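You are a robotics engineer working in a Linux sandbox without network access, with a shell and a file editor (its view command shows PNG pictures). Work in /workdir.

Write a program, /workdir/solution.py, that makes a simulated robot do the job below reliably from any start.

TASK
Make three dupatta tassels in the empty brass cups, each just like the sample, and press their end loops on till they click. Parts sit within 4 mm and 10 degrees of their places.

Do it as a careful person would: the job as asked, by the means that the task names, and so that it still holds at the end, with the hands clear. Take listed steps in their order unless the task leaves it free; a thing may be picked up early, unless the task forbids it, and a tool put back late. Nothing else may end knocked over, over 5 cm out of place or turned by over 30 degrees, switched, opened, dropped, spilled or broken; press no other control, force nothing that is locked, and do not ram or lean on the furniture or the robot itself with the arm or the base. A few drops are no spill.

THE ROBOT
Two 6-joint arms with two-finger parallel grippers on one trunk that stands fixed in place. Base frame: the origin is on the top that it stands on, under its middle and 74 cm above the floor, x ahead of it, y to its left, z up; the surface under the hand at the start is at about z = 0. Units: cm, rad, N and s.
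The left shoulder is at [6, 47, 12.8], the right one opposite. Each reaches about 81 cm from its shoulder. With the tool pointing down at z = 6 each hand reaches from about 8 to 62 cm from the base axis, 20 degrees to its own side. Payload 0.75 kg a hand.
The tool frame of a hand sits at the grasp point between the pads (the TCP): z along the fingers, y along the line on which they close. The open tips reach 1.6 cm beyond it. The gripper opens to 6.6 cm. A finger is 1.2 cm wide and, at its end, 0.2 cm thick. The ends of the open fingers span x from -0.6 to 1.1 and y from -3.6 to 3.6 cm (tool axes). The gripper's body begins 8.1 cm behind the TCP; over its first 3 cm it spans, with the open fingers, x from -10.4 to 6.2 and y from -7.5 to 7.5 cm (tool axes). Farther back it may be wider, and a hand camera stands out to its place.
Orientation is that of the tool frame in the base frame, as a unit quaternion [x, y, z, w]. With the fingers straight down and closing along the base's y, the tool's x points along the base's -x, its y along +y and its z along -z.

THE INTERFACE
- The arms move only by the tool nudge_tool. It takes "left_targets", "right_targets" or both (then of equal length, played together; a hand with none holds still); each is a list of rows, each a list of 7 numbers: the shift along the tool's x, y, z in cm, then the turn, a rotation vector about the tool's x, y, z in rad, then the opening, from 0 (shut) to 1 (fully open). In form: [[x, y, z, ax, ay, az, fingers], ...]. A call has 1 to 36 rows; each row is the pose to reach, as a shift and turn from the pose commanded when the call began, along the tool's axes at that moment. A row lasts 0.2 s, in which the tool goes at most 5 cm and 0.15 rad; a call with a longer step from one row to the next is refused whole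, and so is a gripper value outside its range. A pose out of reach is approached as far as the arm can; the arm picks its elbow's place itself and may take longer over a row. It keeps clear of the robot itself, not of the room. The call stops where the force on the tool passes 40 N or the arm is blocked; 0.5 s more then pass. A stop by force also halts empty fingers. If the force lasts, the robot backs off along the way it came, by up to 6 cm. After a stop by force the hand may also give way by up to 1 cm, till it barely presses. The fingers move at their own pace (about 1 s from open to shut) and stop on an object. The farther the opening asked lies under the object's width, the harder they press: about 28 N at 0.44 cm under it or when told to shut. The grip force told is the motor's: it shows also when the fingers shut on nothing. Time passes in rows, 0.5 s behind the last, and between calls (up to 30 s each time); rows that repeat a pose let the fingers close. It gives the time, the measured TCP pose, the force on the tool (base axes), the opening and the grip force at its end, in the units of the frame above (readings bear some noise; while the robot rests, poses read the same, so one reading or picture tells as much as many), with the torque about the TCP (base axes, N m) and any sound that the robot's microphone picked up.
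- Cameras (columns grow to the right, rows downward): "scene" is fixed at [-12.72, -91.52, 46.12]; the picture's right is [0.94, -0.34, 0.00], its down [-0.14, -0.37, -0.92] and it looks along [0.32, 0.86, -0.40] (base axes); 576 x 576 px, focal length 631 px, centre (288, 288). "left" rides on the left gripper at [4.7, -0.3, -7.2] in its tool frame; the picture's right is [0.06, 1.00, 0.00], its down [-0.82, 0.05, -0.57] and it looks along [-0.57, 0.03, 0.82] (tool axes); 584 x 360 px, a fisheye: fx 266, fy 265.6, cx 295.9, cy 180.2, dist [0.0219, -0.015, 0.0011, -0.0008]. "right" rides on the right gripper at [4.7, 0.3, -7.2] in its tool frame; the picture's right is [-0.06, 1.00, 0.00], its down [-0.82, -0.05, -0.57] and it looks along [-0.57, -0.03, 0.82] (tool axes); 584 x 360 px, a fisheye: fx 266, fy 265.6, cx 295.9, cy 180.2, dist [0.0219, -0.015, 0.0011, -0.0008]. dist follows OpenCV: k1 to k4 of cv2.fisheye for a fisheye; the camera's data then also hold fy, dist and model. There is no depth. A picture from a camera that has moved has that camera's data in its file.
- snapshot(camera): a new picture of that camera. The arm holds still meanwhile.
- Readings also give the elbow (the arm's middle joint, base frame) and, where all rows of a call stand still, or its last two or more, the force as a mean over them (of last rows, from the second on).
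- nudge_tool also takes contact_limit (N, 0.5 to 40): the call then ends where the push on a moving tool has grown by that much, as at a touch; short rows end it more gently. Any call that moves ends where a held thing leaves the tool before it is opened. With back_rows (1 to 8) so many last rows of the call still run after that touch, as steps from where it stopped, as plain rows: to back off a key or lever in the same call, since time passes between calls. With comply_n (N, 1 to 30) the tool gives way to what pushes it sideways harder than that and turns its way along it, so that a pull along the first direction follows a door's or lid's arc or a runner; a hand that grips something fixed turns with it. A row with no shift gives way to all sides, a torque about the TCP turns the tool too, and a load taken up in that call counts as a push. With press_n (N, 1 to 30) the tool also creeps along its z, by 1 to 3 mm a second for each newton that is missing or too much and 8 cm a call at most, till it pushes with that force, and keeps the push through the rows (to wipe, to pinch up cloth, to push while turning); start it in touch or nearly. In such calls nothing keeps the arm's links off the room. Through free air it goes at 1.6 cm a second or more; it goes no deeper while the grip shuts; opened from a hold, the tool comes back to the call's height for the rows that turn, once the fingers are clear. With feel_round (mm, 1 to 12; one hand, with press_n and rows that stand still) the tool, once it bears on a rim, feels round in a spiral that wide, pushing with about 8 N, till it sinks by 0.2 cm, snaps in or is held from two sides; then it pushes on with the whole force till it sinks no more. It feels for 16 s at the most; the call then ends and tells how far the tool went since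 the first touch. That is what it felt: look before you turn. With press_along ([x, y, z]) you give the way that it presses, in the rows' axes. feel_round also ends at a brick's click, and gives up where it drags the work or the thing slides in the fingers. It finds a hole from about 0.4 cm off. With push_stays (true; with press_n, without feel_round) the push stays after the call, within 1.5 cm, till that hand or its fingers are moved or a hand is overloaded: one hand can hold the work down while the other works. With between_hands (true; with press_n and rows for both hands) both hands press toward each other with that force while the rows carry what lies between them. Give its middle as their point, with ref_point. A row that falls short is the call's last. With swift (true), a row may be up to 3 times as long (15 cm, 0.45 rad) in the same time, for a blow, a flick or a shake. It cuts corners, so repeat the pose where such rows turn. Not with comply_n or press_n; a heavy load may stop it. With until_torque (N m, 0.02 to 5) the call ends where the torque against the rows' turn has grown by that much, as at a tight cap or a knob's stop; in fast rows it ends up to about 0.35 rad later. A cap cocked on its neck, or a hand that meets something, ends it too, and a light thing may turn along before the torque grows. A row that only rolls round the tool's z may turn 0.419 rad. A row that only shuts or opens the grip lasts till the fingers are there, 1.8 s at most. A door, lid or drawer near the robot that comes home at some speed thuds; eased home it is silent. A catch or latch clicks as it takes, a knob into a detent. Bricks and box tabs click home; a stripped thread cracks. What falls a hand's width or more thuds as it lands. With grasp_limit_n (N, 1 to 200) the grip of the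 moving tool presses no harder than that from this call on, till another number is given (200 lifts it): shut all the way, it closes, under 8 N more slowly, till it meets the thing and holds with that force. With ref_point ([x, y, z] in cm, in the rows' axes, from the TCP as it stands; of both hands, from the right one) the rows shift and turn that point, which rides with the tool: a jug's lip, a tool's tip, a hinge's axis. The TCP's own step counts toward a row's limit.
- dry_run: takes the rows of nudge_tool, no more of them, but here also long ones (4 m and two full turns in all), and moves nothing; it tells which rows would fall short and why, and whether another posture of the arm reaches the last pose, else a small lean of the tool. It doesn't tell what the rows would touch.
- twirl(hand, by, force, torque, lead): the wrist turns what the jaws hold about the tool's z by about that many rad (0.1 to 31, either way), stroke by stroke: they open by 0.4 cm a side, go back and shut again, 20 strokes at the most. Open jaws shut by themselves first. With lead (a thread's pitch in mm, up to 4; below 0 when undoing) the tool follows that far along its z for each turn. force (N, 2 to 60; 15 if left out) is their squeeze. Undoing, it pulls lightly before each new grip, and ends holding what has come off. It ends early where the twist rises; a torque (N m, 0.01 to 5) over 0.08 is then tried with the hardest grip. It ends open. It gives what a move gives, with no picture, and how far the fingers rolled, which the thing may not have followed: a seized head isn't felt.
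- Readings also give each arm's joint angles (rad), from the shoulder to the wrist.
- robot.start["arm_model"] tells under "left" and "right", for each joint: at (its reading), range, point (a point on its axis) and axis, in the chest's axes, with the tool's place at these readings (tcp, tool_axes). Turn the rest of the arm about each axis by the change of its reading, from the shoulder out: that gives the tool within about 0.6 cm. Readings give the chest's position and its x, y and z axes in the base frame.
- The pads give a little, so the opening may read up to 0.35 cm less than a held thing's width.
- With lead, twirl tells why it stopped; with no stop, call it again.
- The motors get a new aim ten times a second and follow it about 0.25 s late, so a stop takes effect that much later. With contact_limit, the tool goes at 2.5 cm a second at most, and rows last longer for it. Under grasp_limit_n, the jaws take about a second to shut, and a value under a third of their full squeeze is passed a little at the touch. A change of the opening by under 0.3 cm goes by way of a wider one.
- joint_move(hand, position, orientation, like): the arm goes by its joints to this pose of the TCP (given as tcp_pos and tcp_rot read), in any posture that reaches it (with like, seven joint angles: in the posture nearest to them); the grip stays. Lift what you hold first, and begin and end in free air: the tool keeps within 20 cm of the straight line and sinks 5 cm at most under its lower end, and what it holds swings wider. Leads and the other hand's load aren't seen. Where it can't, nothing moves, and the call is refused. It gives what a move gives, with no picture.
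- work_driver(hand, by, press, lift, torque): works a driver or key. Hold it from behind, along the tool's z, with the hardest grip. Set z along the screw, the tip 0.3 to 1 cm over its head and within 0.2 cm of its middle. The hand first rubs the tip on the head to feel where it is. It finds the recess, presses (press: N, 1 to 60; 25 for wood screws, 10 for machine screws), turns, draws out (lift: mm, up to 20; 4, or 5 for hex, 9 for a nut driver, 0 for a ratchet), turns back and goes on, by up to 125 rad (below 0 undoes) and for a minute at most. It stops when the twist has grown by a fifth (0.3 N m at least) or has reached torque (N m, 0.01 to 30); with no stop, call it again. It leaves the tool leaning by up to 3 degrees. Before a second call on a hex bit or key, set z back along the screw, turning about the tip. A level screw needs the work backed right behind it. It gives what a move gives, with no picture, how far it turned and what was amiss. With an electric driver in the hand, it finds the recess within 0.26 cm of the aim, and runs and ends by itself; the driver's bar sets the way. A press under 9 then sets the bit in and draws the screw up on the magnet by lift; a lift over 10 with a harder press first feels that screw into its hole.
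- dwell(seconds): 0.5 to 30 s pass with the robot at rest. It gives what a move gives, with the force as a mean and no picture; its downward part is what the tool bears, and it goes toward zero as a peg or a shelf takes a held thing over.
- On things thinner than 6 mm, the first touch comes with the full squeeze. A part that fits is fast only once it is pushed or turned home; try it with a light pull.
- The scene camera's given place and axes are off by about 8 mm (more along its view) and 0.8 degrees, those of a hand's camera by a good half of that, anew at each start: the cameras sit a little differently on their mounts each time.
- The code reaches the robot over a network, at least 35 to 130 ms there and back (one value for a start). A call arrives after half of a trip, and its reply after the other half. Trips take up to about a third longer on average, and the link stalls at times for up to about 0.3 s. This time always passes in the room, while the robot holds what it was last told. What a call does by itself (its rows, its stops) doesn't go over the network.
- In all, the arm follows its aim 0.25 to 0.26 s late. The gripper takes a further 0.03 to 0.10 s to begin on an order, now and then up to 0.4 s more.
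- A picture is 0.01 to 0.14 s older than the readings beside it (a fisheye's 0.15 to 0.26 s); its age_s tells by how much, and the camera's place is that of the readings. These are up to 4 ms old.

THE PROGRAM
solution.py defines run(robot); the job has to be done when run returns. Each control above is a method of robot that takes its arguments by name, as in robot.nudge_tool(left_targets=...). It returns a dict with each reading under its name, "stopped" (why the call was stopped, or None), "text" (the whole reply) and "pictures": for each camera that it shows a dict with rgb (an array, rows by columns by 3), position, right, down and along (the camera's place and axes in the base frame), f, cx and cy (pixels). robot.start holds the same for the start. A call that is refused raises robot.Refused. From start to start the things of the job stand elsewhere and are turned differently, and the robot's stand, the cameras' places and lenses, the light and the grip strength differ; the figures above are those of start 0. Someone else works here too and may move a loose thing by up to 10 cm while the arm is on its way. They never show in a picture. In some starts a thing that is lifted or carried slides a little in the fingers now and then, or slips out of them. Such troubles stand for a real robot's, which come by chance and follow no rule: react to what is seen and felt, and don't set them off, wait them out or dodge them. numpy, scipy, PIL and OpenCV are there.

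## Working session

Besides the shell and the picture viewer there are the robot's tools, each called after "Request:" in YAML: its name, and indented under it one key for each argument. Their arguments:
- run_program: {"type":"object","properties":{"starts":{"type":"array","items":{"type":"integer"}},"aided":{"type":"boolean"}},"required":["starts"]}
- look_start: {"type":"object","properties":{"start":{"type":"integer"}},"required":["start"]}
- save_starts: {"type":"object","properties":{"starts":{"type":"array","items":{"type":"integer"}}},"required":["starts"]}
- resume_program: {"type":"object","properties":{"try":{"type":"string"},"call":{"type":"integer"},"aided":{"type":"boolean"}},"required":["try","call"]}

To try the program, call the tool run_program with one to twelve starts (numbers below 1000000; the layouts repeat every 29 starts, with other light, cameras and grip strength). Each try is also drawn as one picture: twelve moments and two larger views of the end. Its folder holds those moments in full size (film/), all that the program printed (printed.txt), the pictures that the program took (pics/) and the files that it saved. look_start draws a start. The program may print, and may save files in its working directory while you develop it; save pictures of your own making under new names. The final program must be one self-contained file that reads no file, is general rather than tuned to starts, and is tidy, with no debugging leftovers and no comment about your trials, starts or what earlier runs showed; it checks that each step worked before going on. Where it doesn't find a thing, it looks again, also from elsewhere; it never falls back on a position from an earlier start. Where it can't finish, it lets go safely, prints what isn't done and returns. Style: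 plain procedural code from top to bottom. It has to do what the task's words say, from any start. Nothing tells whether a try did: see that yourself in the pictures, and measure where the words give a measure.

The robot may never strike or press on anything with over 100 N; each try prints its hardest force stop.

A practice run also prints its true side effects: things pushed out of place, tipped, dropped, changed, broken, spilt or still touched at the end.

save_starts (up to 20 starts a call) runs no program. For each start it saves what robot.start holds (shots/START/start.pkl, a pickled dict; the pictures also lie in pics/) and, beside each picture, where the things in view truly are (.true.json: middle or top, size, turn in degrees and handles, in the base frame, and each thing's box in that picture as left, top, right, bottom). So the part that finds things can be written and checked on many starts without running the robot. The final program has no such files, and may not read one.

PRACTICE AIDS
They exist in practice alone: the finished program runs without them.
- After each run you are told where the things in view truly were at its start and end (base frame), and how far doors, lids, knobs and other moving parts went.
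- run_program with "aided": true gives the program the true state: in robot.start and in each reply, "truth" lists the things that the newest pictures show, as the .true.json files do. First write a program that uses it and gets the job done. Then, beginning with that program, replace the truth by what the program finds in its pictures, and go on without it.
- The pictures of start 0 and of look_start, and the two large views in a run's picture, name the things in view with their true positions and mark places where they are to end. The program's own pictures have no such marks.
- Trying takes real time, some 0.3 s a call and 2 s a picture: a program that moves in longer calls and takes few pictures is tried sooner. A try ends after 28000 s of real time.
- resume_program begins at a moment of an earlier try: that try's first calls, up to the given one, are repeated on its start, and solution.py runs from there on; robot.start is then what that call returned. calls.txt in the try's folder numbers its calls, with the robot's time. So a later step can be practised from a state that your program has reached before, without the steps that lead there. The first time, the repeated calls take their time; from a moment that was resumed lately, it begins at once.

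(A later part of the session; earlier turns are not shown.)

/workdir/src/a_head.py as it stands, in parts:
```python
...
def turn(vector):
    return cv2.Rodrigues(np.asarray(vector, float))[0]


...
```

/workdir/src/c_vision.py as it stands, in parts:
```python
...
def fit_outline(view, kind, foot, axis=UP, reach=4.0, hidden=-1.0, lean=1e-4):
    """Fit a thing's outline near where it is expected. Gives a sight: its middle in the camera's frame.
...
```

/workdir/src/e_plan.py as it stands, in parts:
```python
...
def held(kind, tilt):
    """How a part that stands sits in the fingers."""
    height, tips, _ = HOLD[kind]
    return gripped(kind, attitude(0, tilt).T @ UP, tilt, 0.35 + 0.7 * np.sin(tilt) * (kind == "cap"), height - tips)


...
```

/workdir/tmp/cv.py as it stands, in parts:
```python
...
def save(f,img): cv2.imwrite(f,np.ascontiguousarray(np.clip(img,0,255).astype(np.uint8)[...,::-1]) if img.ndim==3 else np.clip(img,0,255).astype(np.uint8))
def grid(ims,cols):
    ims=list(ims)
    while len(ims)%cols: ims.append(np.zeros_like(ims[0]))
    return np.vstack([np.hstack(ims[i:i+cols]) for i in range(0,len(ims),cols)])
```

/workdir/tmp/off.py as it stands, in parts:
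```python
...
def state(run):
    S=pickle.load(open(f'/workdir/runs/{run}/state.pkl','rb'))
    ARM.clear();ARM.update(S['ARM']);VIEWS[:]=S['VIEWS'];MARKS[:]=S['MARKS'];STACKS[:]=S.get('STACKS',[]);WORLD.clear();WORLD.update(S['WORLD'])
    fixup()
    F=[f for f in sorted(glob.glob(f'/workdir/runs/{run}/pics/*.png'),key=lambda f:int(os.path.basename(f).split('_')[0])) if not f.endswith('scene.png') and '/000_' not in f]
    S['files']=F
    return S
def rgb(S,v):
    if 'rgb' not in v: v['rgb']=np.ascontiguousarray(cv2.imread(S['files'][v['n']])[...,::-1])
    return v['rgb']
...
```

```bash
cd /workdir; cat src/h_job.py src/i_mend.py src/j_work.py src/z_run.py
```

```text
# ---------------------------------------------------------------- the job

def loose(kind):
    placed = [id(part) for stack in STACKS for part in stack["parts"]]
    return [mark for mark in MARKS if mark["kind"] == kind and mark["there"] and id(mark) not in placed]


def seat_of(stack, kind):
    return np.r_[stack["cup"]["foot"][:2], SEAT[kind]]


def at_home(hand):
    return length(pose(hand)[0] - post(hand, *HOME)[0]) < 3


def use(hand):
    """Send the other hand out of the way."""
    if hand is None:
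        raise Trouble("neither hand can get at the part")
    other = HANDS[hand == "left"]
    if not at_home(other):
        travel(other, *post(other, *HOME))


def free_spots(extra):
    """Open places on the table between the arms, the roomiest first."""
    spots = np.mgrid[12:50:3, -36:37:3, :1].reshape(3, -1).T + [0, 0, 0.0]
    things = np.vstack([obstacles(), *extra])
    low, high = gaps_to(things, spots + 0.5 * UP), gaps_to(things, spots + 9 * UP)
    merit = np.minimum(low, 5) + 0.5 * np.minimum(high, 12) - 0.12 * length(spots - [24, 0, 0])
    return [spots[k] for k in np.argsort(-merit) if low[k] > 3 and not floor_at(spots[k])][:25]


def takes_of(mark, extra=()):
    return best_stances(mark["kind"], mark["foot"], 3.5, extra, mark.get("ring"))


def gives_of(stack, kind):
    return best_stances(kind, seat_of(stack, kind), rise_over(kind), ring=WORLD["row"] if kind == "loop" else None)


def study_ring(mark):
    """Look at a loop from near by, to learn how its ring stands."""
    takes = takes_of(mark)
    _, _, hand, tilt = best_way(takes, takes)
    use(hand)
    approach(hand, mark, held("loop", tilt), takes[hand, tilt][2])


def relay(mark, gives, extra=()):
    """Move a part to an open place from which it can be set on."""
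    kind, options = mark["kind"], []
    if kind == "loop" and "ring" not in mark:
        study_ring(mark)
    takes = takes_of(mark)
    for spot in free_spots(extra):
        there = best_stances(kind, spot, 3.5, extra)
        first, second = best_way(takes, there), best_way(there, gives)
        options.append((first[0] + second[0], first, spot, there))
        if first[1] > min(0.8, roomiest(takes) - 0.2) and second[1] > 0.8:
            break
    _, (_, room, hand, tilt), spot, there = max(options, key=lambda option: option[0])
    use(hand)
    note("RELAY", kind, mark["foot"], "to", spot, hand, round(np.degrees(tilt)), "room", round(room, 1))
    pick(hand, mark, held(kind, tilt), takes[hand, tilt][2])
    put_down(hand, spot, there[hand, tilt][2])["relayed"] = True


def clear_the_cups():
    """Move away the parts that the standing tassels would hem in."""
    tassels = [cylinders("tassel", stack["cup"]["foot"]) for stack in STACKS]
    for kind in LAYERS[1:]:
        for mark in loose(kind):
            if min(length(mark["foot"] - stack["cup"]["foot"]) for stack in STACKS) < 13:
                later, now = (roomiest(takes_of(mark, extra)) for extra in (tassels, ()))
                if later < min(0.6, now - 0.3):
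                    relay(mark, gives_of(STACKS[1], kind), tassels)


def roomiest(stances):
    return max((room for _, room, _ in stances.values()), default=-9)


def add_part(kind):
    """Bring one more part of a kind onto a stack that lacks it, or at least nearer to that."""
    stacks = [stack for stack in STACKS if len(stack["parts"]) == LAYERS.index(kind)]
    parts = loose(kind)
    if not parts:
        raise Trouble(f"no {kind} is to be seen")
    takes, gives = [takes_of(part) for part in parts], [gives_of(stack, kind) for stack in stacks]
    merits = np.array([[best_way(take, give)[0] for give in gives] for take in takes])
    pairs = list(zip(*linear_sum_assignment(-np.maximum(merits, -1))))
    if kind == "tassel":
        far = np.argmax([bearing("left", stack["cup"]["foot"])[1] for stack in stacks])
        pairs = [(part, far) for part in range(len(parts))]
    i, j = max(pairs, key=lambda pair: merits[pair])
    part, stack, take, give = parts[i], stacks[j], takes[i], gives[j]
    least = min(0.4, roomiest(take) - 0.3, roomiest(give) - 0.3)
    _, room, hand, tilt = best_way(take, give)
    if room < least:
        return relay(part, give)
    if kind == "loop":
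        if "ring" not in part:
            use(hand)
            approach(hand, part, held(kind, tilt), take[hand, tilt][2])
        turning = turning_stances(part, seat_of(stack, kind), give.keys())
        if best_way(*turning)[1] >= least:
            take, give = turning
        elif not part.get("relayed"):
            return relay(part, give)
        else:
            take = takes_of(part)
        _, room, hand, tilt = best_way(take, give)
    use(hand)
    note("MOVE", kind, part["foot"], "to", stack["cup"]["foot"], hand, round(np.degrees(tilt)), "rooms", round(take[hand, tilt][1], 1), round(give[hand, tilt][1], 1), "headings", np.degrees([take[hand, tilt][2], give[hand, tilt][2]]), WORLD["time"])
    pick(hand, part, held(kind, tilt), take[hand, tilt][2])
    heading = give[hand, tilt][2]
    if kind == "loop":
        heading += np.clip(wrap(2 * (WORLD["row"] - ARM[hand]["load"]["ring"] - heading)) / 2, -0.12, 0.12)
    (seat_tassel if kind == "tassel" else thread)(hand, stack, heading)


# ---------------------------------------------------------------- putting things right

def lacking(kind):
    """How many parts of a kind are neither on the stacks nor known to lie about."""
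    return sum(len(stack["parts"]) <= LAYERS.index(kind) for stack in STACKS) - len(loose(kind))


def viewpoints(mark):
    """Hands and their poses that show a part from near by, each from another side."""
    things = obstacles()
    for hand in sorted(HANDS, key=lambda hand: abs(bearing(hand, mark["foot"])[1] - 38)):
        for swivel in (0, 1.0, -1.0, 1.9, -1.9):
            for tilt in (0.4, 0.15, 0.65):
                heading = bearing(hand, mark["foot"])[0] + swivel
                spot = stand_off(*carrying(held(mark["kind"], tilt), mark["foot"], heading))
                q = solve(hand, *spot)
                if q is None or q[2] < 0.55:
                    continue
                if min(clearance([spot], FULL_OPENING, things)[0], forearm_clearance(hand, [q], things)[0]) > 1.2:
                    yield hand, spot
                    break


def near_views(mark, most):
    """Pictures of a part from one side after another."""
    for _, (hand, spot) in zip(range(most), viewpoints(mark)):
        use(hand)
        travel(hand, *spot)
        yield snap(hand)


def lie_of_bead(mark):
    """The middle and axis of a bead, or None. If its hole never shows, it is where it would show least."""
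    kind, lines, sights = mark["kind"], [], []
    for view in near_views(mark, 7):
        sight = sight_of(view, mark)
        if not sight and not sights and lines:
            break
        lines.append(unit(mark["foot"] - view["eye"]))
        if sight:
            axis, score = find_hole(view, sight, directions(-unit(sight["middle"]), 1.3, 0.03))
            note("  hole", round(score, 2), view["axes"] @ axis)
            sights.append((score if sight["match"] > 0.7 else 0, view["axes"] @ axis, view, sight))
            if sights[-1][0] > 0.3:
                break
    if not sights:
        return None
    score, axis, view, sight = max(sights, key=lambda item: max(item[0], 0.3) + 0.01 * item[3]["match"])
    if score <= 0.3:
        axes = directions(UP, 1.6, 0.1)
        axis = axes[abs(axes @ np.transpose(lines)).max(1).argmin()]
    axis = UP if abs(axis[2]) > 0.95 else axis
    height = mark["floor"] + resting(kind, axis)
    return on_plane(view, project(view["lens"], sight["middle"]), height), axis


def lie_of_other(mark, floor):
    """The middle and axis of a tassel or a brass part, or None."""
    kind, views = mark["kind"], list(near_views(mark, 3))
    if not views:
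        return None
    middle = fit_rest(views, kind, mark["foot"], floor, 1.5)[1]
    score, middle, axis = fit_rest(views, kind, middle, floor, 0.5)
    note("  rest", round(score, 2), len(views))
    return (middle, axis) if score > {"tassel": 0.33, "cap": 0.65, "loop": 0.65}[kind] else None


def examine(kind, middle, axis, floor):
    """Look closely at what may be a part, and put it on the map if it is one."""
    mark = new_mark(kind, middle - middle_of(kind) * UP, floor)
    mark["axis"] = axis
    try:
        lie = lie_of_other(mark, floor) if kind in RESTS else lie_of_bead(mark)
    finally:
        mark["there"] = False
    note("EXAMINED", kind, middle, lie, truth_near(kind, middle))
    if lie and all(length((other["foot"] - lie[0])[:2]) > 1 for other in MARKS if other["there"]):
        mark["foot"], mark["axis"] = lie[0] - middle_of(kind) * UP, lie[1]
        mark["floor"], mark["there"] = mark["foot"][2], True


def accounted_for(view, place):
    """Whether what the camera sees toward a place is something on the map."""
    things = obstacles()[len(WORLD["block"]):]
    cell = np.clip(cell_of(place)[::-1], 0, (TABLE[1] - TABLE[0]) * CELLS - 1)
    ray = place + np.arange(0, 24, 0.4)[:, None] * unit(view["eye"] - place)
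    inside = (length(ray[:, None, :2] - things[:, :2]) < things[:, 2]) & (ray[:, 2:] < things[:, 3])
    off_table = (place[:2] < TABLE[0]).any() or (place[:2] > TABLE[1]).any()
    return inside.any() or off_table or min(WORLD["clutter"][top][cell[0], cell[1]] for top in (2.8, 9.5)) == 0


def candidates(view, kind):
    """What in a picture may be a stray part of a kind, the likeliest first, as (middle, axis, floor)."""
    found = []
    if kind in RESTS:
        for place, width in blobs(view, likeness(view)[kind == "tassel"] > 0.5, 1.0):
            if 0.3 < width / (3.6 if kind == "tassel" else 2 * SHAPE[kind][0, 0]) < 1.8 and not accounted_for(view, place):
                floor = floor_at(place)
                found.append((*fit_rest([view], kind, place, floor, 3 if kind == "tassel" else 1), floor))
    else:
        for sight in spot_parts(view):
            place = ground_at(view, sight, sight["floor"]) + sight["lift"] * UP
            if sight["kind"] == kind and not accounted_for(view, place):
                found.append((sight["match"], place, UP, floor_at(place)))
    note("  candidates", kind, [(round(float(item[0]), 2), item[1]) for item in found])
    return [item[1:] for item in sorted(found, key=lambda item: -item[0]) if item[0] > 0.33]


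def review(stack):
    """Look whether a stack still stands, and whether its next part has come down on it.

    A loop that has come down still has to be pressed on."""
    kind = LAYERS[len(stack["parts"])]
    seat, WORLD["doubted"] = seat_of(stack, kind) + 0.3 * UP * (kind == "loop"), None
    for _ in range(3 if stack["parts"] else 1):
        gives = gives_of(stack, kind)
        _, _, hand, tilt = best_way(gives, gives)
        use(hand)
        ARM[hand]["grip"] = 1.0
        travel(hand, *stand_off(*carrying(held(kind, tilt), seat, gives[hand, tilt][2])))
        view, mark = snap(hand), new_mark(kind, seat, seat[2])
        place = place_on_pin(view, mark)
        mark["there"] = place is not None and length(place - seat) < 0.6
        if kind == "loop" and mark["there"]:
            return
        stands = bare_tip(view, stack, SEAT[LAYERS[min(len(stack["parts"]) + 1, 4)]]) is not None
        note("REVIEWED", kind, mark["there"], stands)
        mark["there"] &= stands
        if mark["there"]:
            stack["parts"].append(mark)
        if stands:
            return
        shun(hand)
    while stack["parts"]:
        stack["parts"].pop()["there"], WORLD["lost at"] = False, seat


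def overlook(place):
    """The hand and the lookout that show a place well."""
    hand = min(HANDS, key=lambda hand: abs(bearing(hand, place)[1] - 35))
    direction, distance = bearing(hand, place)
    radius = np.clip(distance - 8, 21, 46)
    tilt = np.degrees(np.arctan2(distance - radius + 4.7, 33)) - 22
    return hand, (INWARD[hand] * np.degrees(direction), radius, 27, 0, np.clip(tilt, -28, 15))


def search(kind):
    """Look for missing parts: on the stack or at the spot where one was lost, round there, then everywhere."""
    lost, taken, tried = WORLD["lost at"], WORLD.get("taken"), []
    for stack in STACKS:
        if len(stack["parts"]) == LAYERS.index(kind) and length((stack["cup"]["foot"] - lost)[:2]) < 4:
            review(stack)
    if lacking(kind) > 0 and taken and taken["kind"] == kind == "tassel" and length((taken["foot"] - lost)[:2]) < 4:
        examine(kind, taken["foot"] + middle_of(kind) * UP, UP, taken["floor"])
    near = [overlook(lost + shift) for shift in [0 * UP] + [10 * level(k * np.pi / 2) for k in range(4)]]
    for hand, spot in near + [(hand, spot) for hand in HANDS for spot in LOOKOUTS[hand]]:
        if lacking(kind) > 0 and solve(hand, *post(hand, *spot)) is not None:
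            use(hand)
            travel(hand, *post(hand, *spot))
            for middle, axis, floor in candidates(snap(hand), kind):
                if lacking(kind) > 0 and all(length((middle - place)[:2]) > 1.5 for place in tried):
                    tried.append(middle)
                    examine(kind, middle, axis, floor)


def lean_left(load, tilt):
    """How far a load still leans when the hand has that tilt. A bead may stand on either end."""
    upward = (attitude(0, tilt) @ load["axis"])[2]
    return np.arccos(np.clip(upward if load["kind"] in RESTS else abs(upward), -1, 1))


def set_aside(hand):
    """Set the load down at an open place, as nearly upright as the hand can hold it, and see how it stays."""
    load, options = ARM[hand]["load"], []
    kind, lift = load["kind"], middle_of(load["kind"])
    for spot in sorted(free_spots(()), key=lambda spot: abs(bearing(hand, spot)[1] - 40)):
        things = nearby(spot)
        for tilt in sorted(STEEP_TILTS, key=lambda tilt: lean_left(load, tilt))[:3]:
            for swivel in np.arange(-5, 7) * np.pi / 6:
                axes = attitude(bearing(hand, spot)[0] + swivel, tilt)
                top = load["axis"] * (1 if kind in RESTS else np.sign(axes[2] @ load["axis"]))
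                axes = swing(axes @ top, UP, 0.1) @ axes
                middle = spot + resting(kind, axes @ top) * UP
                rating = rate_pose(hand, kind, middle - axes @ (load["foot"] + lift * load["axis"]), axes, 3.5, things)
                if rating and rating[1] > 0.3:
                    lean = np.arccos(min((axes @ top)[2], 1))
                    options.append((rating[0] - 4 * lean - 0.2 * abs(swivel), middle, axes, lean))
        if len(options) > 25:
            break
    if not options:
        raise Trouble(f"there is no open place for the {kind}")
    _, middle, axes, lean = max(options, key=lambda option: option[0])
    note("ASIDE", kind, middle, hand, "lean", round(np.degrees(lean)), "fingers", axes[:, 2])
    travel(hand, middle + 3.5 * UP - axes @ (load["foot"] + lift * load["axis"]), axes)
    check_load(hand, snap(hand))
    point = load["foot"] + lift * load["axis"]
    slide(hand, middle + 0.7 * UP - axes @ point, axes)
    sink(hand, point, middle, axes)
    note("  down", tool_point(hand, point) - middle, truth_load(hand))
    WORLD["lost at"] = middle
    release(hand)
    examine(kind, np.r_[middle[:2], lift], UP, 0.0)


def stand_up(mark):
    """Take a part that has fallen over with the hand leaning so that it can turn the part upright."""
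    kind, things, options = mark["kind"], nearby(mark["foot"]), []
    for heading in np.arctan2(mark["axis"][1], mark["axis"][0]) + np.arange(24) * np.pi / 12:
        for tilt in STEEP_TILTS:
            load, axes = held_lying(mark, heading, tilt), attitude(heading, tilt)
            lean = min(lean_left(load, end) for end in np.linspace(-0.6, 0.86, 16))
            for hand in HANDS if abs(load["axis"][1]) < 0.3 or kind not in RESTS else ():
                rating = rate_pose(hand, kind, foot_of(mark) - axes @ load["foot"], axes, 3.5, things)
                if rating and rating[1] > -0.2:
                    swivel = abs(wrap(heading - bearing(hand, mark["foot"])[0]))
                    merit = min(3 * rating[1], rating[0]) - 3.5 * max(lean, 0.15) - 2 * abs(load["axis"][1])
                    options.append((merit - 0.15 * swivel - 0.3 * abs(tilt), hand, load, heading, lean, rating[1]))
    if not options:
        raise Trouble(f"a {kind} lies where no hand can get at it")
    _, hand, load, heading, lean, room = max(options, key=lambda option: option[0])
    note("STAND UP", kind, mark["foot"], mark["axis"], hand, "tilt", round(np.degrees(load["tilt"])), "heading", round(np.degrees(heading)), "lean", round(np.degrees(lean)), "room", round(room, 1))
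    use(hand)
    pick(hand, mark, load, heading)
    if kind == "tassel":
        for goal in raised(hand, ARM[hand]["q"], 9):
            slide(hand, *chain(hand, goal)[:2])
    set_aside(hand)


def back_off(hand):
    """Draw a hand up and out of whatever it is in."""
    arm = ARM[hand]
    if arm["load"] and arm["width"] < 0.5:
        arm["load"], WORLD["lost at"] = None, pose(hand)[0]
    if not arm["load"]:
        grip(hand, max(arm["width"], 3.2))
    height = pose(hand)[0][2]
    for goal in raised(hand, arm["q"], min(height + (8 if arm["load"] else 5), 24)):
        slide(hand, *chain(hand, goal)[:2])
    renew_order(hand)


def free_hands():
    """After a step that failed: draw the hands back and set down what they hold."""
    for hand in HANDS:
        if ARM[hand]["load"] or not at_home(hand):
            shun(hand)
            back_off(hand)
        if ARM[hand]["load"]:
            set_aside(hand)
        ARM[hand]["grip"] = 1.0
    WORLD["shaken"] = False


# ---------------------------------------------------------------- from start to end

def wanted(kind):
    """Whether a stack is ready for a part of that kind."""
    return any(len(stack["parts"]) == LAYERS.index(kind) for stack in STACKS)


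def prepare():
    """Before any tassel stands in the way: find the parts that the survey missed, and clear round the cups."""
    for kind in LAYERS:
        if lacking(kind) > 0 and kind not in WORLD["searched"]:
            search(kind)
    clear_the_cups()
    WORLD["prepared"] = True


def next_step(kind):
    """Do what is most pressing: recover, stand up what has fallen, find what is missing, or add a part."""
    fallen = [mark for mark in loose(kind) if mark["axis"][2] < 1]
    if WORLD["shaken"]:
        free_hands()
    elif WORLD["doubted"]:
        review(WORLD["doubted"])
    elif not WORLD["prepared"]:
        prepare()
    elif fallen:
        stand_up(fallen[0])
    elif lacking(kind) > 0 and (kind not in WORLD["searched"] or not loose(kind)):
        search(kind)
        if lacking(kind) > 0:
            WORLD["searched"].add(kind)
            raise Trouble(f"a {kind} is nowhere to be seen")
    else:
        add_part(kind)


def work():
    """Build the stacks layer by layer, and put right what goes wrong on the way."""
    WORLD.update(shaken=False, doubted=None, prepared=False, searched=set(), setbacks=dict.fromkeys(LAYERS, 0))
    for _ in range(MOST_STEPS):
        kinds = [kind for kind in LAYERS if wanted(kind) and WORLD["setbacks"][kind] < MOST_SETBACKS]
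        if not kinds:
            break
        checkpoint()
        try:
            next_step(kinds[0])
        except Trouble as trouble:
            WORLD["setbacks"][kinds[0]] += 1
            WORLD["shaken"], WORLD["prepared"] = True, WORLD["prepared"] or WORLD["setbacks"]["tassel"] >= 4
            note("TROUBLE", trouble, WORLD["time"])
            print("Setback:", trouble)


def withdraw():
    """Set down whatever is still held, and take the hands away from the work."""
    for _ in range(3):
        try:
            if WORLD["shaken"] or any(ARM[hand]["load"] for hand in HANDS):
                free_hands()
            for hand in HANDS:
                use(hand)
            return
        except Trouble as trouble:
            WORLD["shaken"] = True
            print("Setback:", trouble)


def report():
    for number, stack in enumerate(STACKS, 1):
        missing = LAYERS[len(stack["parts"]):]
        print(f"Tassel {number} " + ("is not done; it lacks: " + ", ".join(missing) if missing else "is done."))


def run(robot):
    WORLD["robot"] = robot
    for hand in HANDS:
        load_arm(hand, robot.start)
    try:
        survey()
    except Trouble as trouble:
        print("No tassel is done:", trouble)
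        return
    try:
        work()
    finally:
        withdraw()
        report()
```

```bash
cd /workdir; cat tmp/off.py tmp/p2.py tmp/p3.py tmp/ed.py; grep -n -B12 -A8 'TURNED tassel' runs/020_start19/out.txt | cut -c1-220
```

```text
from cv import load,pics,save,grid,pickle,sys
import time,glob
exec(''.join(open(f).read() for f in sorted(glob.glob('/workdir/src/[a-y]_*.py'))))
def truths(L):
    TT={}
    for tag,r in L:
        for t in r.get('truth',[]): TT[t['name'],tuple(t['centre'])]=t
    return list(TT.values())
NAME={'bead':'large bead','pearl':'pearl bead','cap':'bell cap','loop':'end loop','spare':'spare bead','tassel':'silk tassel'}
def replay(run):
    L=load(run);ARM.clear();VIEWS.clear();MARKS.clear();WORLD.clear()
    for h in HANDS: load_arm(h,L[0][1])
    class Rb:
        def snapshot(s,camera): return {'pictures':{camera:s.c}}
    WORLD['robot']=rb=Rb()
    for c in pics(L):
        if c['name']=='scene' or c['tag'] in('fing','start'): continue
        take_reading(c['name'],c['read']);rb.c=c;snap(c['name'])
    return L
def show(view,scale=1):
    im=cv2.resize(view['rgb'],None,fx=scale,fy=scale,interpolation=cv2.INTER_CUBIC)
    for s in view['sights']:
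        for p in s['pixels']: cv2.circle(im,tuple(np.round((p+.5)*scale-.5).astype(int)),0,(255,0,255) if 'mark' in s else (255,0,0),-1)
        cv2.putText(im,s['kind'][:2],tuple((s['pixels'].max(0)*scale).astype(int)),0,.4,(0,0,255))
    return im
import os
def calibrated(s,fresh=False):
    f=f'/workdir/tmp/cal{s}.pkl'
    if fresh or not os.path.exists(f):
        L=replay(f'006_start{s}');T=truths(L)
        for h in HANDS:
            V=[v for v in VIEWS if v['hand']==h]
            calibrate_mount(h,V);ARM[h]['table colour']=table_colour(V)
        for v in VIEWS: place_view(v);v['sights']=spot_parts(v)
        for gate in(4,3,2,1.2): gather(VIEWS,gate);adjust(3)
        for v in VIEWS: v['sights']=spot_parts(v)
        for gate in(1.2,.8): gather(VIEWS,gate);adjust(3)
        pickle.dump((ARM,VIEWS,MARKS,T),open(f,'wb'))
    A,V,M,T=pickle.load(open(f,'rb'))
    ARM.clear();ARM.update(A);VIEWS[:]=V;MARKS[:]=M;WORLD.clear();fixup()
    for v in V:
        for s in v['sights']: s['lift']=middle_of(s['kind'])
    E=[]
    for m in MARKS:
        X=np.array([[*t['centre'][:2],t['foot_top_z'][0]] for t in T if t['name']==NAME[m['kind']]]);E.append(m['foot']-X[length(X-m['foot']).argmin()])
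    return T,np.median(E,0)*[1,1,0]
def fixup():
    for a in ARM.values(): a['links']=length(np.diff(np.vstack([a['point'][[1,2,4]],a['tcp']]),axis=0))
def note(*a): pass
def truth_miss(*a): return ''
truth_load=truth_tip=truth_miss
def state(run):
    S=pickle.load(open(f'/workdir/runs/{run}/state.pkl','rb'))
    ARM.clear();ARM.update(S['ARM']);VIEWS[:]=S['VIEWS'];MARKS[:]=S['MARKS'];STACKS[:]=S.get('STACKS',[]);WORLD.clear();WORLD.update(S['WORLD'])
    fixup()
    F=[f for f in sorted(glob.glob(f'/workdir/runs/{run}/pics/*.png'),key=lambda f:int(os.path.basename(f).split('_')[0])) if not f.endswith('scene.png') and '/000_' not in f]
    S['files']=F
    return S
def rgb(S,v):
    if 'rgb' not in v: v['rgb']=np.ascontiguousarray(cv2.imread(S['files'][v['n']])[...,::-1])
    return v['rgb']
def side(S,v,foot,w,z0,z1,ppc,axis=UP):
    """picture resampled on the upright plane through foot facing the camera"""
    a=unit(np.cross(foot-v['eye'],axis))
    u,z=np.meshgrid(np.arange(-w*ppc,w*ppc+.1)/ppc,np.arange(z1*ppc,z0*ppc-.1,-1)/ppc)
    p=pixels_of(v,foot+u[...,None]*a+z[...,None]*axis).astype(np.float32)
    return cv2.remap(rgb(S,v),p,None,cv2.INTER_CUBIC)
from off import *
run=sys.argv[1];S=state(run)
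for k in range(int(sys.argv[2]),int(sys.argv[3])+1):
    n,kw,r,A=S['CALLS'][k-1]
    h='left' if 'left_targets' in kw or kw.get('camera')=='left' or kw.get('hand')=='left' else 'right'
    rows=kw.get(h+'_targets',[])
    print(k,n,h,len(rows),np.round(rows[-1],2) if rows else '','t',r.get('time_s'),r.get(h+'_tcp_pos'),'F',r.get(h+'_force'),'w',r.get(h+'_grip_width'),r.get(h+'_finger_force'),r.get('heard',''),r.get('stopped') or '')
    if h+'_tcp_pos' in r: last=r[h+'_tcp_pos']
    if len(sys.argv)>4:
        for t in r.get('truth',[]):
            if length(np.array(t['centre'][:2])-last[:2])<float(sys.argv[4]) and n=='snapshot': print('     ',t['name'],t['centre'],t['tilt'],t['yaw'])
from off import *
run=sys.argv[1];S=state(run)
ims=[rgb(S,S['ALL'][int(n)]) for n in sys.argv[2:]]
save('/workdir/tmp/a.png',grid(ims,2 if len(ims)<7 else 3))
def sub(f,a,b,n=1):
    f='/workdir/'+f;s=open(f).read();assert s.count(a)>=1,(f,a);open(f,'w').write(s.replace(a,b) if n==0 else s.replace(a,b,n))
def between(f,a,b,new):
    f='/workdir/'+f;s=open(f).read();i=s.index(a);j=s.index(b,i) if b else len(s);open(f,'w').write(s[:i]+new+s[j:])
H,B,V,M,P,F,G,J,Z=['src/'+x+'.py' for x in 'a_head b_arm c_vision d_map e_plan f_survey g_hands h_job z_run'.split()]
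6-travel left 13 3.1 2
7-   sight tassel (0.94, 0.42, 0.001, array([ 0.88,  0.26, -1.25], dtype=float32))
8-  located [ 0.2   0.08 -0.  ] | T-e [-0.31  0.05 -0.05] tilt 0
9-   sight tassel (1.0, 0.45, 0.01, array([ 0.71,  0.21, -1.42], dtype=float32))
10-  located [ 0.03 -0.   -0.  ] | T-e [-0.34  0.05 -0.05] tilt 0
11-   sink [-0.04  0.04  0.22] 0
12-   sink [0.07 0.   0.01] 0.01
13-   sight tassel (0.97, 0.45, 0.024, array([ 0.72,  0.17, -1.48], dtype=float32))
14-  located [0.05 0.02 0.  ] | T-e [-0.39  0.03 -0.05] tilt 0
15-  gripped 1.73 26.8 off [ 0.01  0.03 -0.03] moved [-0.   -0.01 -0.04]
16-  grasp | T-e [-0.28  0.06 -0.01] tilt 0
17-  load [-0.46  0.03  0.74] turned 48 match 0.87 width 1.73 | T-e [-0.56  0.02  0.8 ] tilt 0
18:TURNED tassel 48 | T-e [-0.56  0.02  0.8 ] tilt 0 call 63 pic 27
19-  refit -9 -9 64.17053184401729
20-TROUBLE the tassel has turned too far in the fingers 95.7 call 63 pic 27
21-Setback: the tassel has turned too far in the fingers
22-ASIDE tassel [18.   21.    3.25] left lean 0 fingers [-0.24  0.46 -0.86] call 65 pic 27
23-travel left 26 3.7 2
24-  load [-0.03 -0.01  0.09] turned 4 match 0.86 width 1.76 | T-e [ 0.15 -0.16  1.12] tilt 49
25-   sink [ 0.06 -0.06  0.43] 0.08
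26-   sink [ 0.06 -0.05  0.13] 0.06
```

```bash
cd /workdir; grep -v '   sink\|   centre\|^travel' runs/020_start21/out.txt | sed -n 1,110p | cut -c1-220
```

```text
  cups 0.15675458
  rack 0.58857304
  sample 0.38100177
[('cap', 15, array([ 33.38, -15.04,   0.34])), ('cap', 14, array([36.87,  4.83, -0.03])), ('pearl', 14, array([ 34.25, -10.5 ,   0.43])), ('cap', 13, array([17.3 ,  4.25, -0.03])), ('loop', 11, array([20.12, -1.23,  0.03
MOVE tassel [33.04 37.92  0.8 ] to [27.52  3.15  1.8 ] left 18 rooms 1.6 3.9 headings [-18.56 -63.86] 72.5 call 52 pic 23
   sight tassel (1.0, 0.42, 0.006, array([ 0.94,  0.25, -1.12], dtype=float32))
  located [ 0.1  -0.03 -0.  ] | T-e [-0.14 -0.19 -0.05] tilt 0
   sight tassel (0.89, 0.48, 0.026, array([ 0.85,  0.23, -1.18], dtype=float32))
  located [-0.02  0.02  0.  ] | T-e [-0.12 -0.21 -0.05] tilt 0
   sight tassel (0.89, 0.45, 0.034, array([ 0.76,  0.2 , -1.3 ], dtype=float32))
  located [ 0.06 -0.02 -0.  ] | T-e [-0.18 -0.2  -0.05] tilt 0
  gripped 1.75 28.4 off [-0.12  0.04 -0.02] moved [-0.02  0.01 -0.05]
  grasp | T-e [-0.14 -0.18  0.  ] tilt 0
  load [0.02 0.01 0.02] turned 1 match 0.75 width 1.75 | T-e [-0.15 -0.16  0.07] tilt 1
  load [-0.61  0.07  0.77] turned 49 match 0.88 width 1.75 | T-e [-0.4   0.32  0.85] tilt 0
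TURNED tassel 49 | T-e [-0.4   0.32  0.85] tilt 0 call 65 pic 28
  refit 0.6 5.0 -59.999999999999986
TROUBLE the tassel has turned too far in the fingers 110.1 call 65 pic 28
Setback: the tassel has turned too far in the fingers
ASIDE tassel [12.    9.    3.25] left lean 0 fingers [-0.04  0.53 -0.85] call 67 pic 28
  load [0.01 0.01 0.08] turned 1 match 0.82 width 1.75 | T-e [-0.13 -0.45  0.99] tilt 50
  down [-0.03  0.04 -0.11] | T-e [-0.17 -0.55  1.06] tilt 50
  rest 0.63 3
EXAMINED tassel [12.    9.    3.25] (array([12.1 ,  8.59,  1.18]), array([ 0.13, -0.99, -0.07])) {'name': 'silk tassel', 'centre': [12.5, 5.5, 0.9], 'size': [2.5, 2.5, 12.9], 'yaw': -172.0, 'tilt': 95, 'foot_top_z': [-1.
STAND UP tassel [12.1   8.59 -2.07] [ 0.13 -0.99 -0.07] right tilt 54 heading 97 lean 6 room 0.3 call 81 pic 32
   sight tassel (0.72, 0.45, -0.024, array([ 0.54,  0.02, -1.44], dtype=float32))
  located [-0.   -0.17  0.  ] | T-e [ 0.41 -2.92 -3.48] tilt 95
   sight tassel (0.63, 0.51, -0.021, array([ 0.29, -0.02, -1.49], dtype=float32))
TROUBLE a tassel is not where it was 159.3 call 86 pic 34
Setback: a tassel is not where it was
  candidates tassel [(0.61, array([12.17,  8.54,  1.18])), (0.56, array([12.18,  8.29,  1.18]))]
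  rest 0.69 3
EXAMINED tassel [12.17  8.54  1.18] (array([12.16,  8.57,  1.18]), array([ 0.13, -0.99, -0.07])) {'name': 'silk tassel', 'centre': [12.5, 5.5, 0.9], 'size': [2.5, 2.5, 12.9], 'yaw': -172.0, 'tilt': 95, 'foot_top_z': [-1.
STAND UP tassel [12.16  8.57 -2.07] [ 0.13 -0.99 -0.07] left tilt -28 heading -83 lean 17 room 0.2 call 98 pic 38
   sight tassel (0.88, 0.4, 0.01, array([ 0.89,  0.3 , -0.94], dtype=float32))
  located [-0.08  0.2   0.  ] | T-e [ 0.42 -3.26 -3.48] tilt 95
   sight tassel (0.81, 0.4, 0.026, array([ 0.89,  0.29, -0.94], dtype=float32))
  located [ 0.01 -0.02  0.  ] | T-e [ 0.41 -3.25 -3.48] tilt 95
   sight tassel (0.84, 0.4, 0.027, array([ 0.9 ,  0.29, -1.07], dtype=float32))
  located [0.01 0.01 0.  ] | T-e [ 0.41 -3.26 -3.48] tilt 95
  gripped 1.72 27.4 off [-0.01 -0.   -0.11] moved [-0.01 -0.01 -0.03]
  grasp | T-e [-0.05 -0.09  0.07] tilt 94
  load [ 0.07  0.   -0.11] turned 4 match 1.0 width 1.72 | T-e [-0.02 -0.09 -0.2 ] tilt 95
ASIDE tassel [12.   9.   3.3] left lean 2 fingers [-0.31 -0.81 -0.5 ] call 110 pic 42
  load [-0.05  0.01 -0.01] turned 1 match 1.0 width 1.72 | T-e [-0.1  -0.42 -0.07] tilt 6
  down [ 0.04 -0.12  0.12] | T-e [-0.1  -0.38 -0.11] tilt 6
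  rest 0.82 3
EXAMINED tassel [12.    9.    3.25] (array([12.24,  9.09,  3.25]), array([0., 0., 1.])) {'name': 'silk tassel', 'centre': [12.2, 9.0, 6.4], 'size': [2.5, 2.5, 12.9], 'yaw': 170.0, 'tilt': 0, 'foot_top_z': [0.0, 12.9]} ca
MOVE tassel [12.24  9.09  0.  ] to [27.52  3.15  1.8 ] right 18 rooms 3.0 3.9 headings [83.65 66.78] 252.6 call 129 pic 46
   sight tassel (1.0, 0.45, -0.005, array([ 0.68,  0.24, -0.97], dtype=float32))
  located [-0.09  0.2   0.  ] | T-e [ 0.05 -0.29 -0.05] tilt 0
   sight tassel (0.92, 0.48, 0.023, array([ 0.62,  0.22, -1.19], dtype=float32))
  located [-0.01 -0.05  0.  ] | T-e [ 0.06 -0.23 -0.05] tilt 0
   sight tassel (0.89, 0.46, 0.027, array([ 0.64,  0.18, -1.26], dtype=float32))
  located [0.01 0.09 0.  ] | T-e [ 0.05 -0.33 -0.05] tilt 0
  gripped 1.78 28.0 off [-0.17 -0.04 -0.05] moved [-0.02 -0.02 -0.03]
  grasp | T-e [-0.03 -0.3  -0.02] tilt 0
  load [-0.01 -0.01 -0.02] turned 1 match 0.93 width 1.78 | T-e [-0.04 -0.27 -0.03] tilt 0
  load [ 0.07  0.01 -0.11] turned 0 match 0.89 width 1.78 | T-e [-0.03 -0.19 -0.06] tilt 0
  rim (array([-0.03, -0.07,  0.  ]), 0.29475498)
  hover [-0.    0.05 -0.4 ] | T-e [-0.09 -0.23 -0.05] tilt 0
  seated [0.02 0.01 0.07] | T-e [-0.11 -0.18 -0.12] tilt 0
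   sight tassel (0.83, 0.45, 0.01, array([ 0.74,  0.23, -0.94], dtype=float32))
  located [ 0.01 -0.    0.  ] | T-e [-0.02 -0.25 -0.05] tilt 0
MOVE tassel [33.12 32.12  0.8 ] to [27.49 10.15  1.8 ] left 18 rooms 2.1 3.9 headings [-28.74 -59.75] 294.8 call 160 pic 52
   sight tassel (1.0, 0.42, -0.0, array([ 0.92,  0.27, -1.18], dtype=float32))
  located [ 0.07 -0.03 -0.  ] | T-e [-0.19 -0.09 -0.05] tilt 0
   sight tassel (0.95, 0.46, 0.018, array([ 0.88,  0.25, -1.21], dtype=float32))
  located [ 0.01 -0.02 -0.  ] | T-e [-0.2  -0.08 -0.05] tilt 0
   sight tassel (0.83, 0.45, 0.028, array([ 0.84,  0.21, -1.28], dtype=float32))
  located [ 0.04 -0.01  0.  ] | T-e [-0.24 -0.07 -0.05] tilt 0
  gripped 1.75 28.1 off [-0.05 -0.01 -0.02] moved [-0.01 -0.   -0.08]
  grasp | T-e [-0.12 -0.09  0.03] tilt 0
  load [ 0.32 -0.04  0.06] turned 3 match 0.85 width 1.75 | T-e [ 0.08 -0.25  0.22] tilt 0
  load [ 0.11 -0.    0.06] turned 2 match 0.79 width 1.75 | T-e [ 0.09 -0.34  0.34] tilt 3
  rim (array([-0.  ,  0.08,  0.  ]), 0.29012173)
  hover [-0.03  0.03  0.1 ] | T-e [ 0.14 -0.35  0.35] tilt 3
  seated [ 0.03 -0.05  0.01] | T-e [ 0.1  -0.28  0.34] tilt 2
   sight tassel (0.94, 0.45, 0.014, array([ 0.89,  0.25, -1.06], dtype=float32))
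  located [ 0.14 -0.09  0.  ] | T-e [-0.13 -0.06 -0.05] tilt 0
MOVE tassel [33.22 26.31  0.8 ] to [27.49 17.17  1.8 ] left 18 rooms 2.0 3.7 headings [-37.24 -54.23] 326.9 call 188 pic 58
   sight tassel (1.0, 0.45, -0.002, array([ 0.86,  0.25, -1.13], dtype=float32))
  located [ 0.03  0.02 -0.  ] | T-e [-0.14 -0.13 -0.05] tilt 0
   sight tassel (0.89, 0.48, 0.007, array([ 0.84,  0.21, -1.22], dtype=float32))
  located [ 0.05 -0.04  0.  ] | T-e [-0.19 -0.09 -0.05] tilt 0
   sight tassel (0.89, 0.45, 0.014, array([ 0.78,  0.18, -1.28], dtype=float32))
  located [ 0.05 -0.04  0.  ] | T-e [-0.24 -0.05 -0.05] tilt 0
  gripped 1.75 27.6 off [-0.1   0.08 -0.07] moved [-0.03 -0.01 -0.06]
  grasp | T-e [-0.26 -0.    0.11] tilt 1
  load [-0.35  0.07  0.54] turned 48 match 0.92 width 1.75 | T-e [-0.36 -0.06  0.7 ] tilt 1
TURNED tassel 48 | T-e [-0.36 -0.06  0.7 ] tilt 1 call 199 pic 62
  refit 1.0 1.1 45.0
TROUBLE the tassel has turned too far in the fingers 339.0 call 199 pic 62
Setback: the tassel has turned too far in the fingers
ASIDE tassel [18.   12.    3.25] left lean 0 fingers [-0.13  0.51 -0.85] call 201 pic 62
  load [ 0.29 -0.06 -0.29] turned 50 match 0.8 width 1.75 | T-e [-0.14 -0.15  0.49] tilt 50
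TURNED tassel 50 | T-e [-0.14 -0.15  0.49] tilt 50 call 203 pic 63
  down [0.09 0.   0.04] | T-e [-0.08 -0.1   0.51] tilt 49
  rest 0.46 3
EXAMINED tassel [18.   12.    3.25] (array([17.97, 10.99,  1.18]), array([ 0.26, -0.96, -0.07])) {'name': 'silk tassel', 'centre': [19.1, 6.6, 1.2], 'size': [2.5, 2.5, 12.9], 'yaw': -164.0, 'tilt': 90, 'foot_top_z': [-0.
STAND UP tassel [17.97 10.99 -2.07] [ 0.26 -0.96 -0.07] left tilt -15 heading -75 lean 30 room 0.9 call 215 pic 66
   sight tassel (0.75, 0.4, 0.031, array([ 0.83,  0.26, -1.06], dtype=float32))
  located [-0.17  0.33  0.  ] | T-e [ 1.3  -4.72 -3.18] tilt 90
   sight tassel (0.71, 0.39, 0.045, array([ 0.8 ,  0.26, -1.23], dtype=float32))
  located [ 0.05 -0.08  0.  ] | T-e [ 1.25 -4.64 -3.18] tilt 90
   sight tassel (0.67, 0.38, 0.053, array([ 0.79,  0.26, -1.1 ], dtype=float32))
  located [-0.    0.03  0.  ] | T-e [ 1.25 -4.67 -3.18] tilt 90
  gripped 2.08 28.3 off [-0.02 -0.03 -0.08] moved [-0.02  0.04 -0.08]
  grasp | T-e [ 0.32 -1.63  0.31] tilt 91
  load [-0.67  0.31  0.55] turned 19 match 0.84 width 2.08 | T-e [-0.02 -1.26  0.84] tilt 91
```

```bash
cd /workdir/tmp; cat > r1.py <<'E'
from off import *
out=[]
for run,n in (('020_start19',26),('020_start21',27),('020_start21',61),('020_start21',26)):
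    S=state(run);v=S['ALL'][n];rgb(S,v);h=v['hand']
    # planned load
    q=v['tool'];tilt=np.arccos(-q[2,2]);L=held('tassel',np.radians(18))
    foot=v['tcp']+v['tool']@L['foot'];axis=v['tool']@L['axis'];pivot=v['tool'][:,1]
    im=cv2.resize(v['rgb'],None,fx=1.5,fy=1.5,interpolation=cv2.INTER_CUBIC)
    print(run,n,h,axis)
    for angle,c in zip((0,.3,-.3,.6,-.6,.9,-.9),[(0,255,0),(0,0,255),(0,255,255),(255,255,0),(255,0,255),(255,255,255),(0,0,0)]):
        new=turn(pivot*angle)@axis
        s=fit_outline(v,'tassel',foot+5.9*(axis-new),new,reach=14,lean=.2)
        if s:
            ax=v['axes']@s['axis'];print('  ',angle,round(s['match'],2),round(s['shown'],2),round(np.degrees(np.arccos(ax[2]))), np.round(v['eye']+v['axes']@s['middle']-3.25*ax+5.9*ax-(foot+5.9*axis),2))
            if angle in(0,) or s['match']>.8:
                for p in s['pixels']: cv2.circle(im,tuple(np.round((p+.5)*1.5-.5).astype(int)),1,c,-1)
    out.append(im)
save('/workdir/tmp/a.png',grid(out,2))
E
rm -f a.png; python3 r1.py
```

```text
020_start19 26 left [0. 0. 1.]
   0 0.77 0.66 2 [-0.45  0.04  0.06]
   0.3 0.45 0.72 23 [ 0.53 -0.01 -0.18]
   -0.3 0.3 0.68 18 [-1.01 -0.03  0.11]
   0.6 0.33 0.69 24 [-0.66 -0.    0.68]
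   -0.6 0.43 0.61 36 [-0.2   0.02  0.14]
   0.9 0.22 0.57 37 [-0.12 -0.21  0.49]
   -0.9 0.88 0.64 48 [ 0.34  0.01 -0.26]
020_start21 27 left [ 0. -0.  1.]
   0 0.75 0.66 2 [-0.13  0.24  0.19]
   0.3 0.43 0.72 24 [ 0.36 -0.67 -0.12]
   -0.3 0.34 0.7 18 [-0.1   0.47 -0.37]
   0.6 0.3 0.55 22 [-0.23  0.36  0.63]
   -0.6 0.48 0.55 40 [-0.27  0.51  0.53]
   0.9 0.42 0.48 53 [ 0.08 -0.24  0.17]
   -0.9 0.73 0.65 49 [ 0.29 -0.47 -0.24]
020_start21 61 left [ 0. -0.  1.]
   0 0.98 0.69 4 [ 0.19 -0.13  0.07]
   0.3 0.4 0.69 13 [-0.09  0.03  0.31]
   -0.3 0.33 0.72 18 [-0.45  0.56 -0.06]
   0.6 0.24 0.57 30 [0.2  0.02 0.32]
   -0.6 0.35 0.6 35 [-0.01 -0.07  0.02]
   0.9 0.16 0.46 49 [0.14 0.12 0.34]
   -0.9 0.92 0.6 50 [ 0.38 -0.21 -0.26]
020_start21 26 left [ 0. -0.  1.]
   0 0.75 0.69 1 [-0.15  0.03  0.26]
   0.3 0.35 0.71 22 [ 0.66 -0.16 -0.09]
   -0.3 0.48 0.68 14 [-0.08  0.09 -0.46]
   0.6 0.36 0.55 24 [-0.3   0.15  0.64]
   -0.6 0.26 0.66 35 [-0.27  0.3  -0.29]
   0.9 0.28 0.4 52 [-0.2   0.29 -0.05]
   -0.9 0.48 0.6 53 [ 0.23 -0.03  0.1 ]
```

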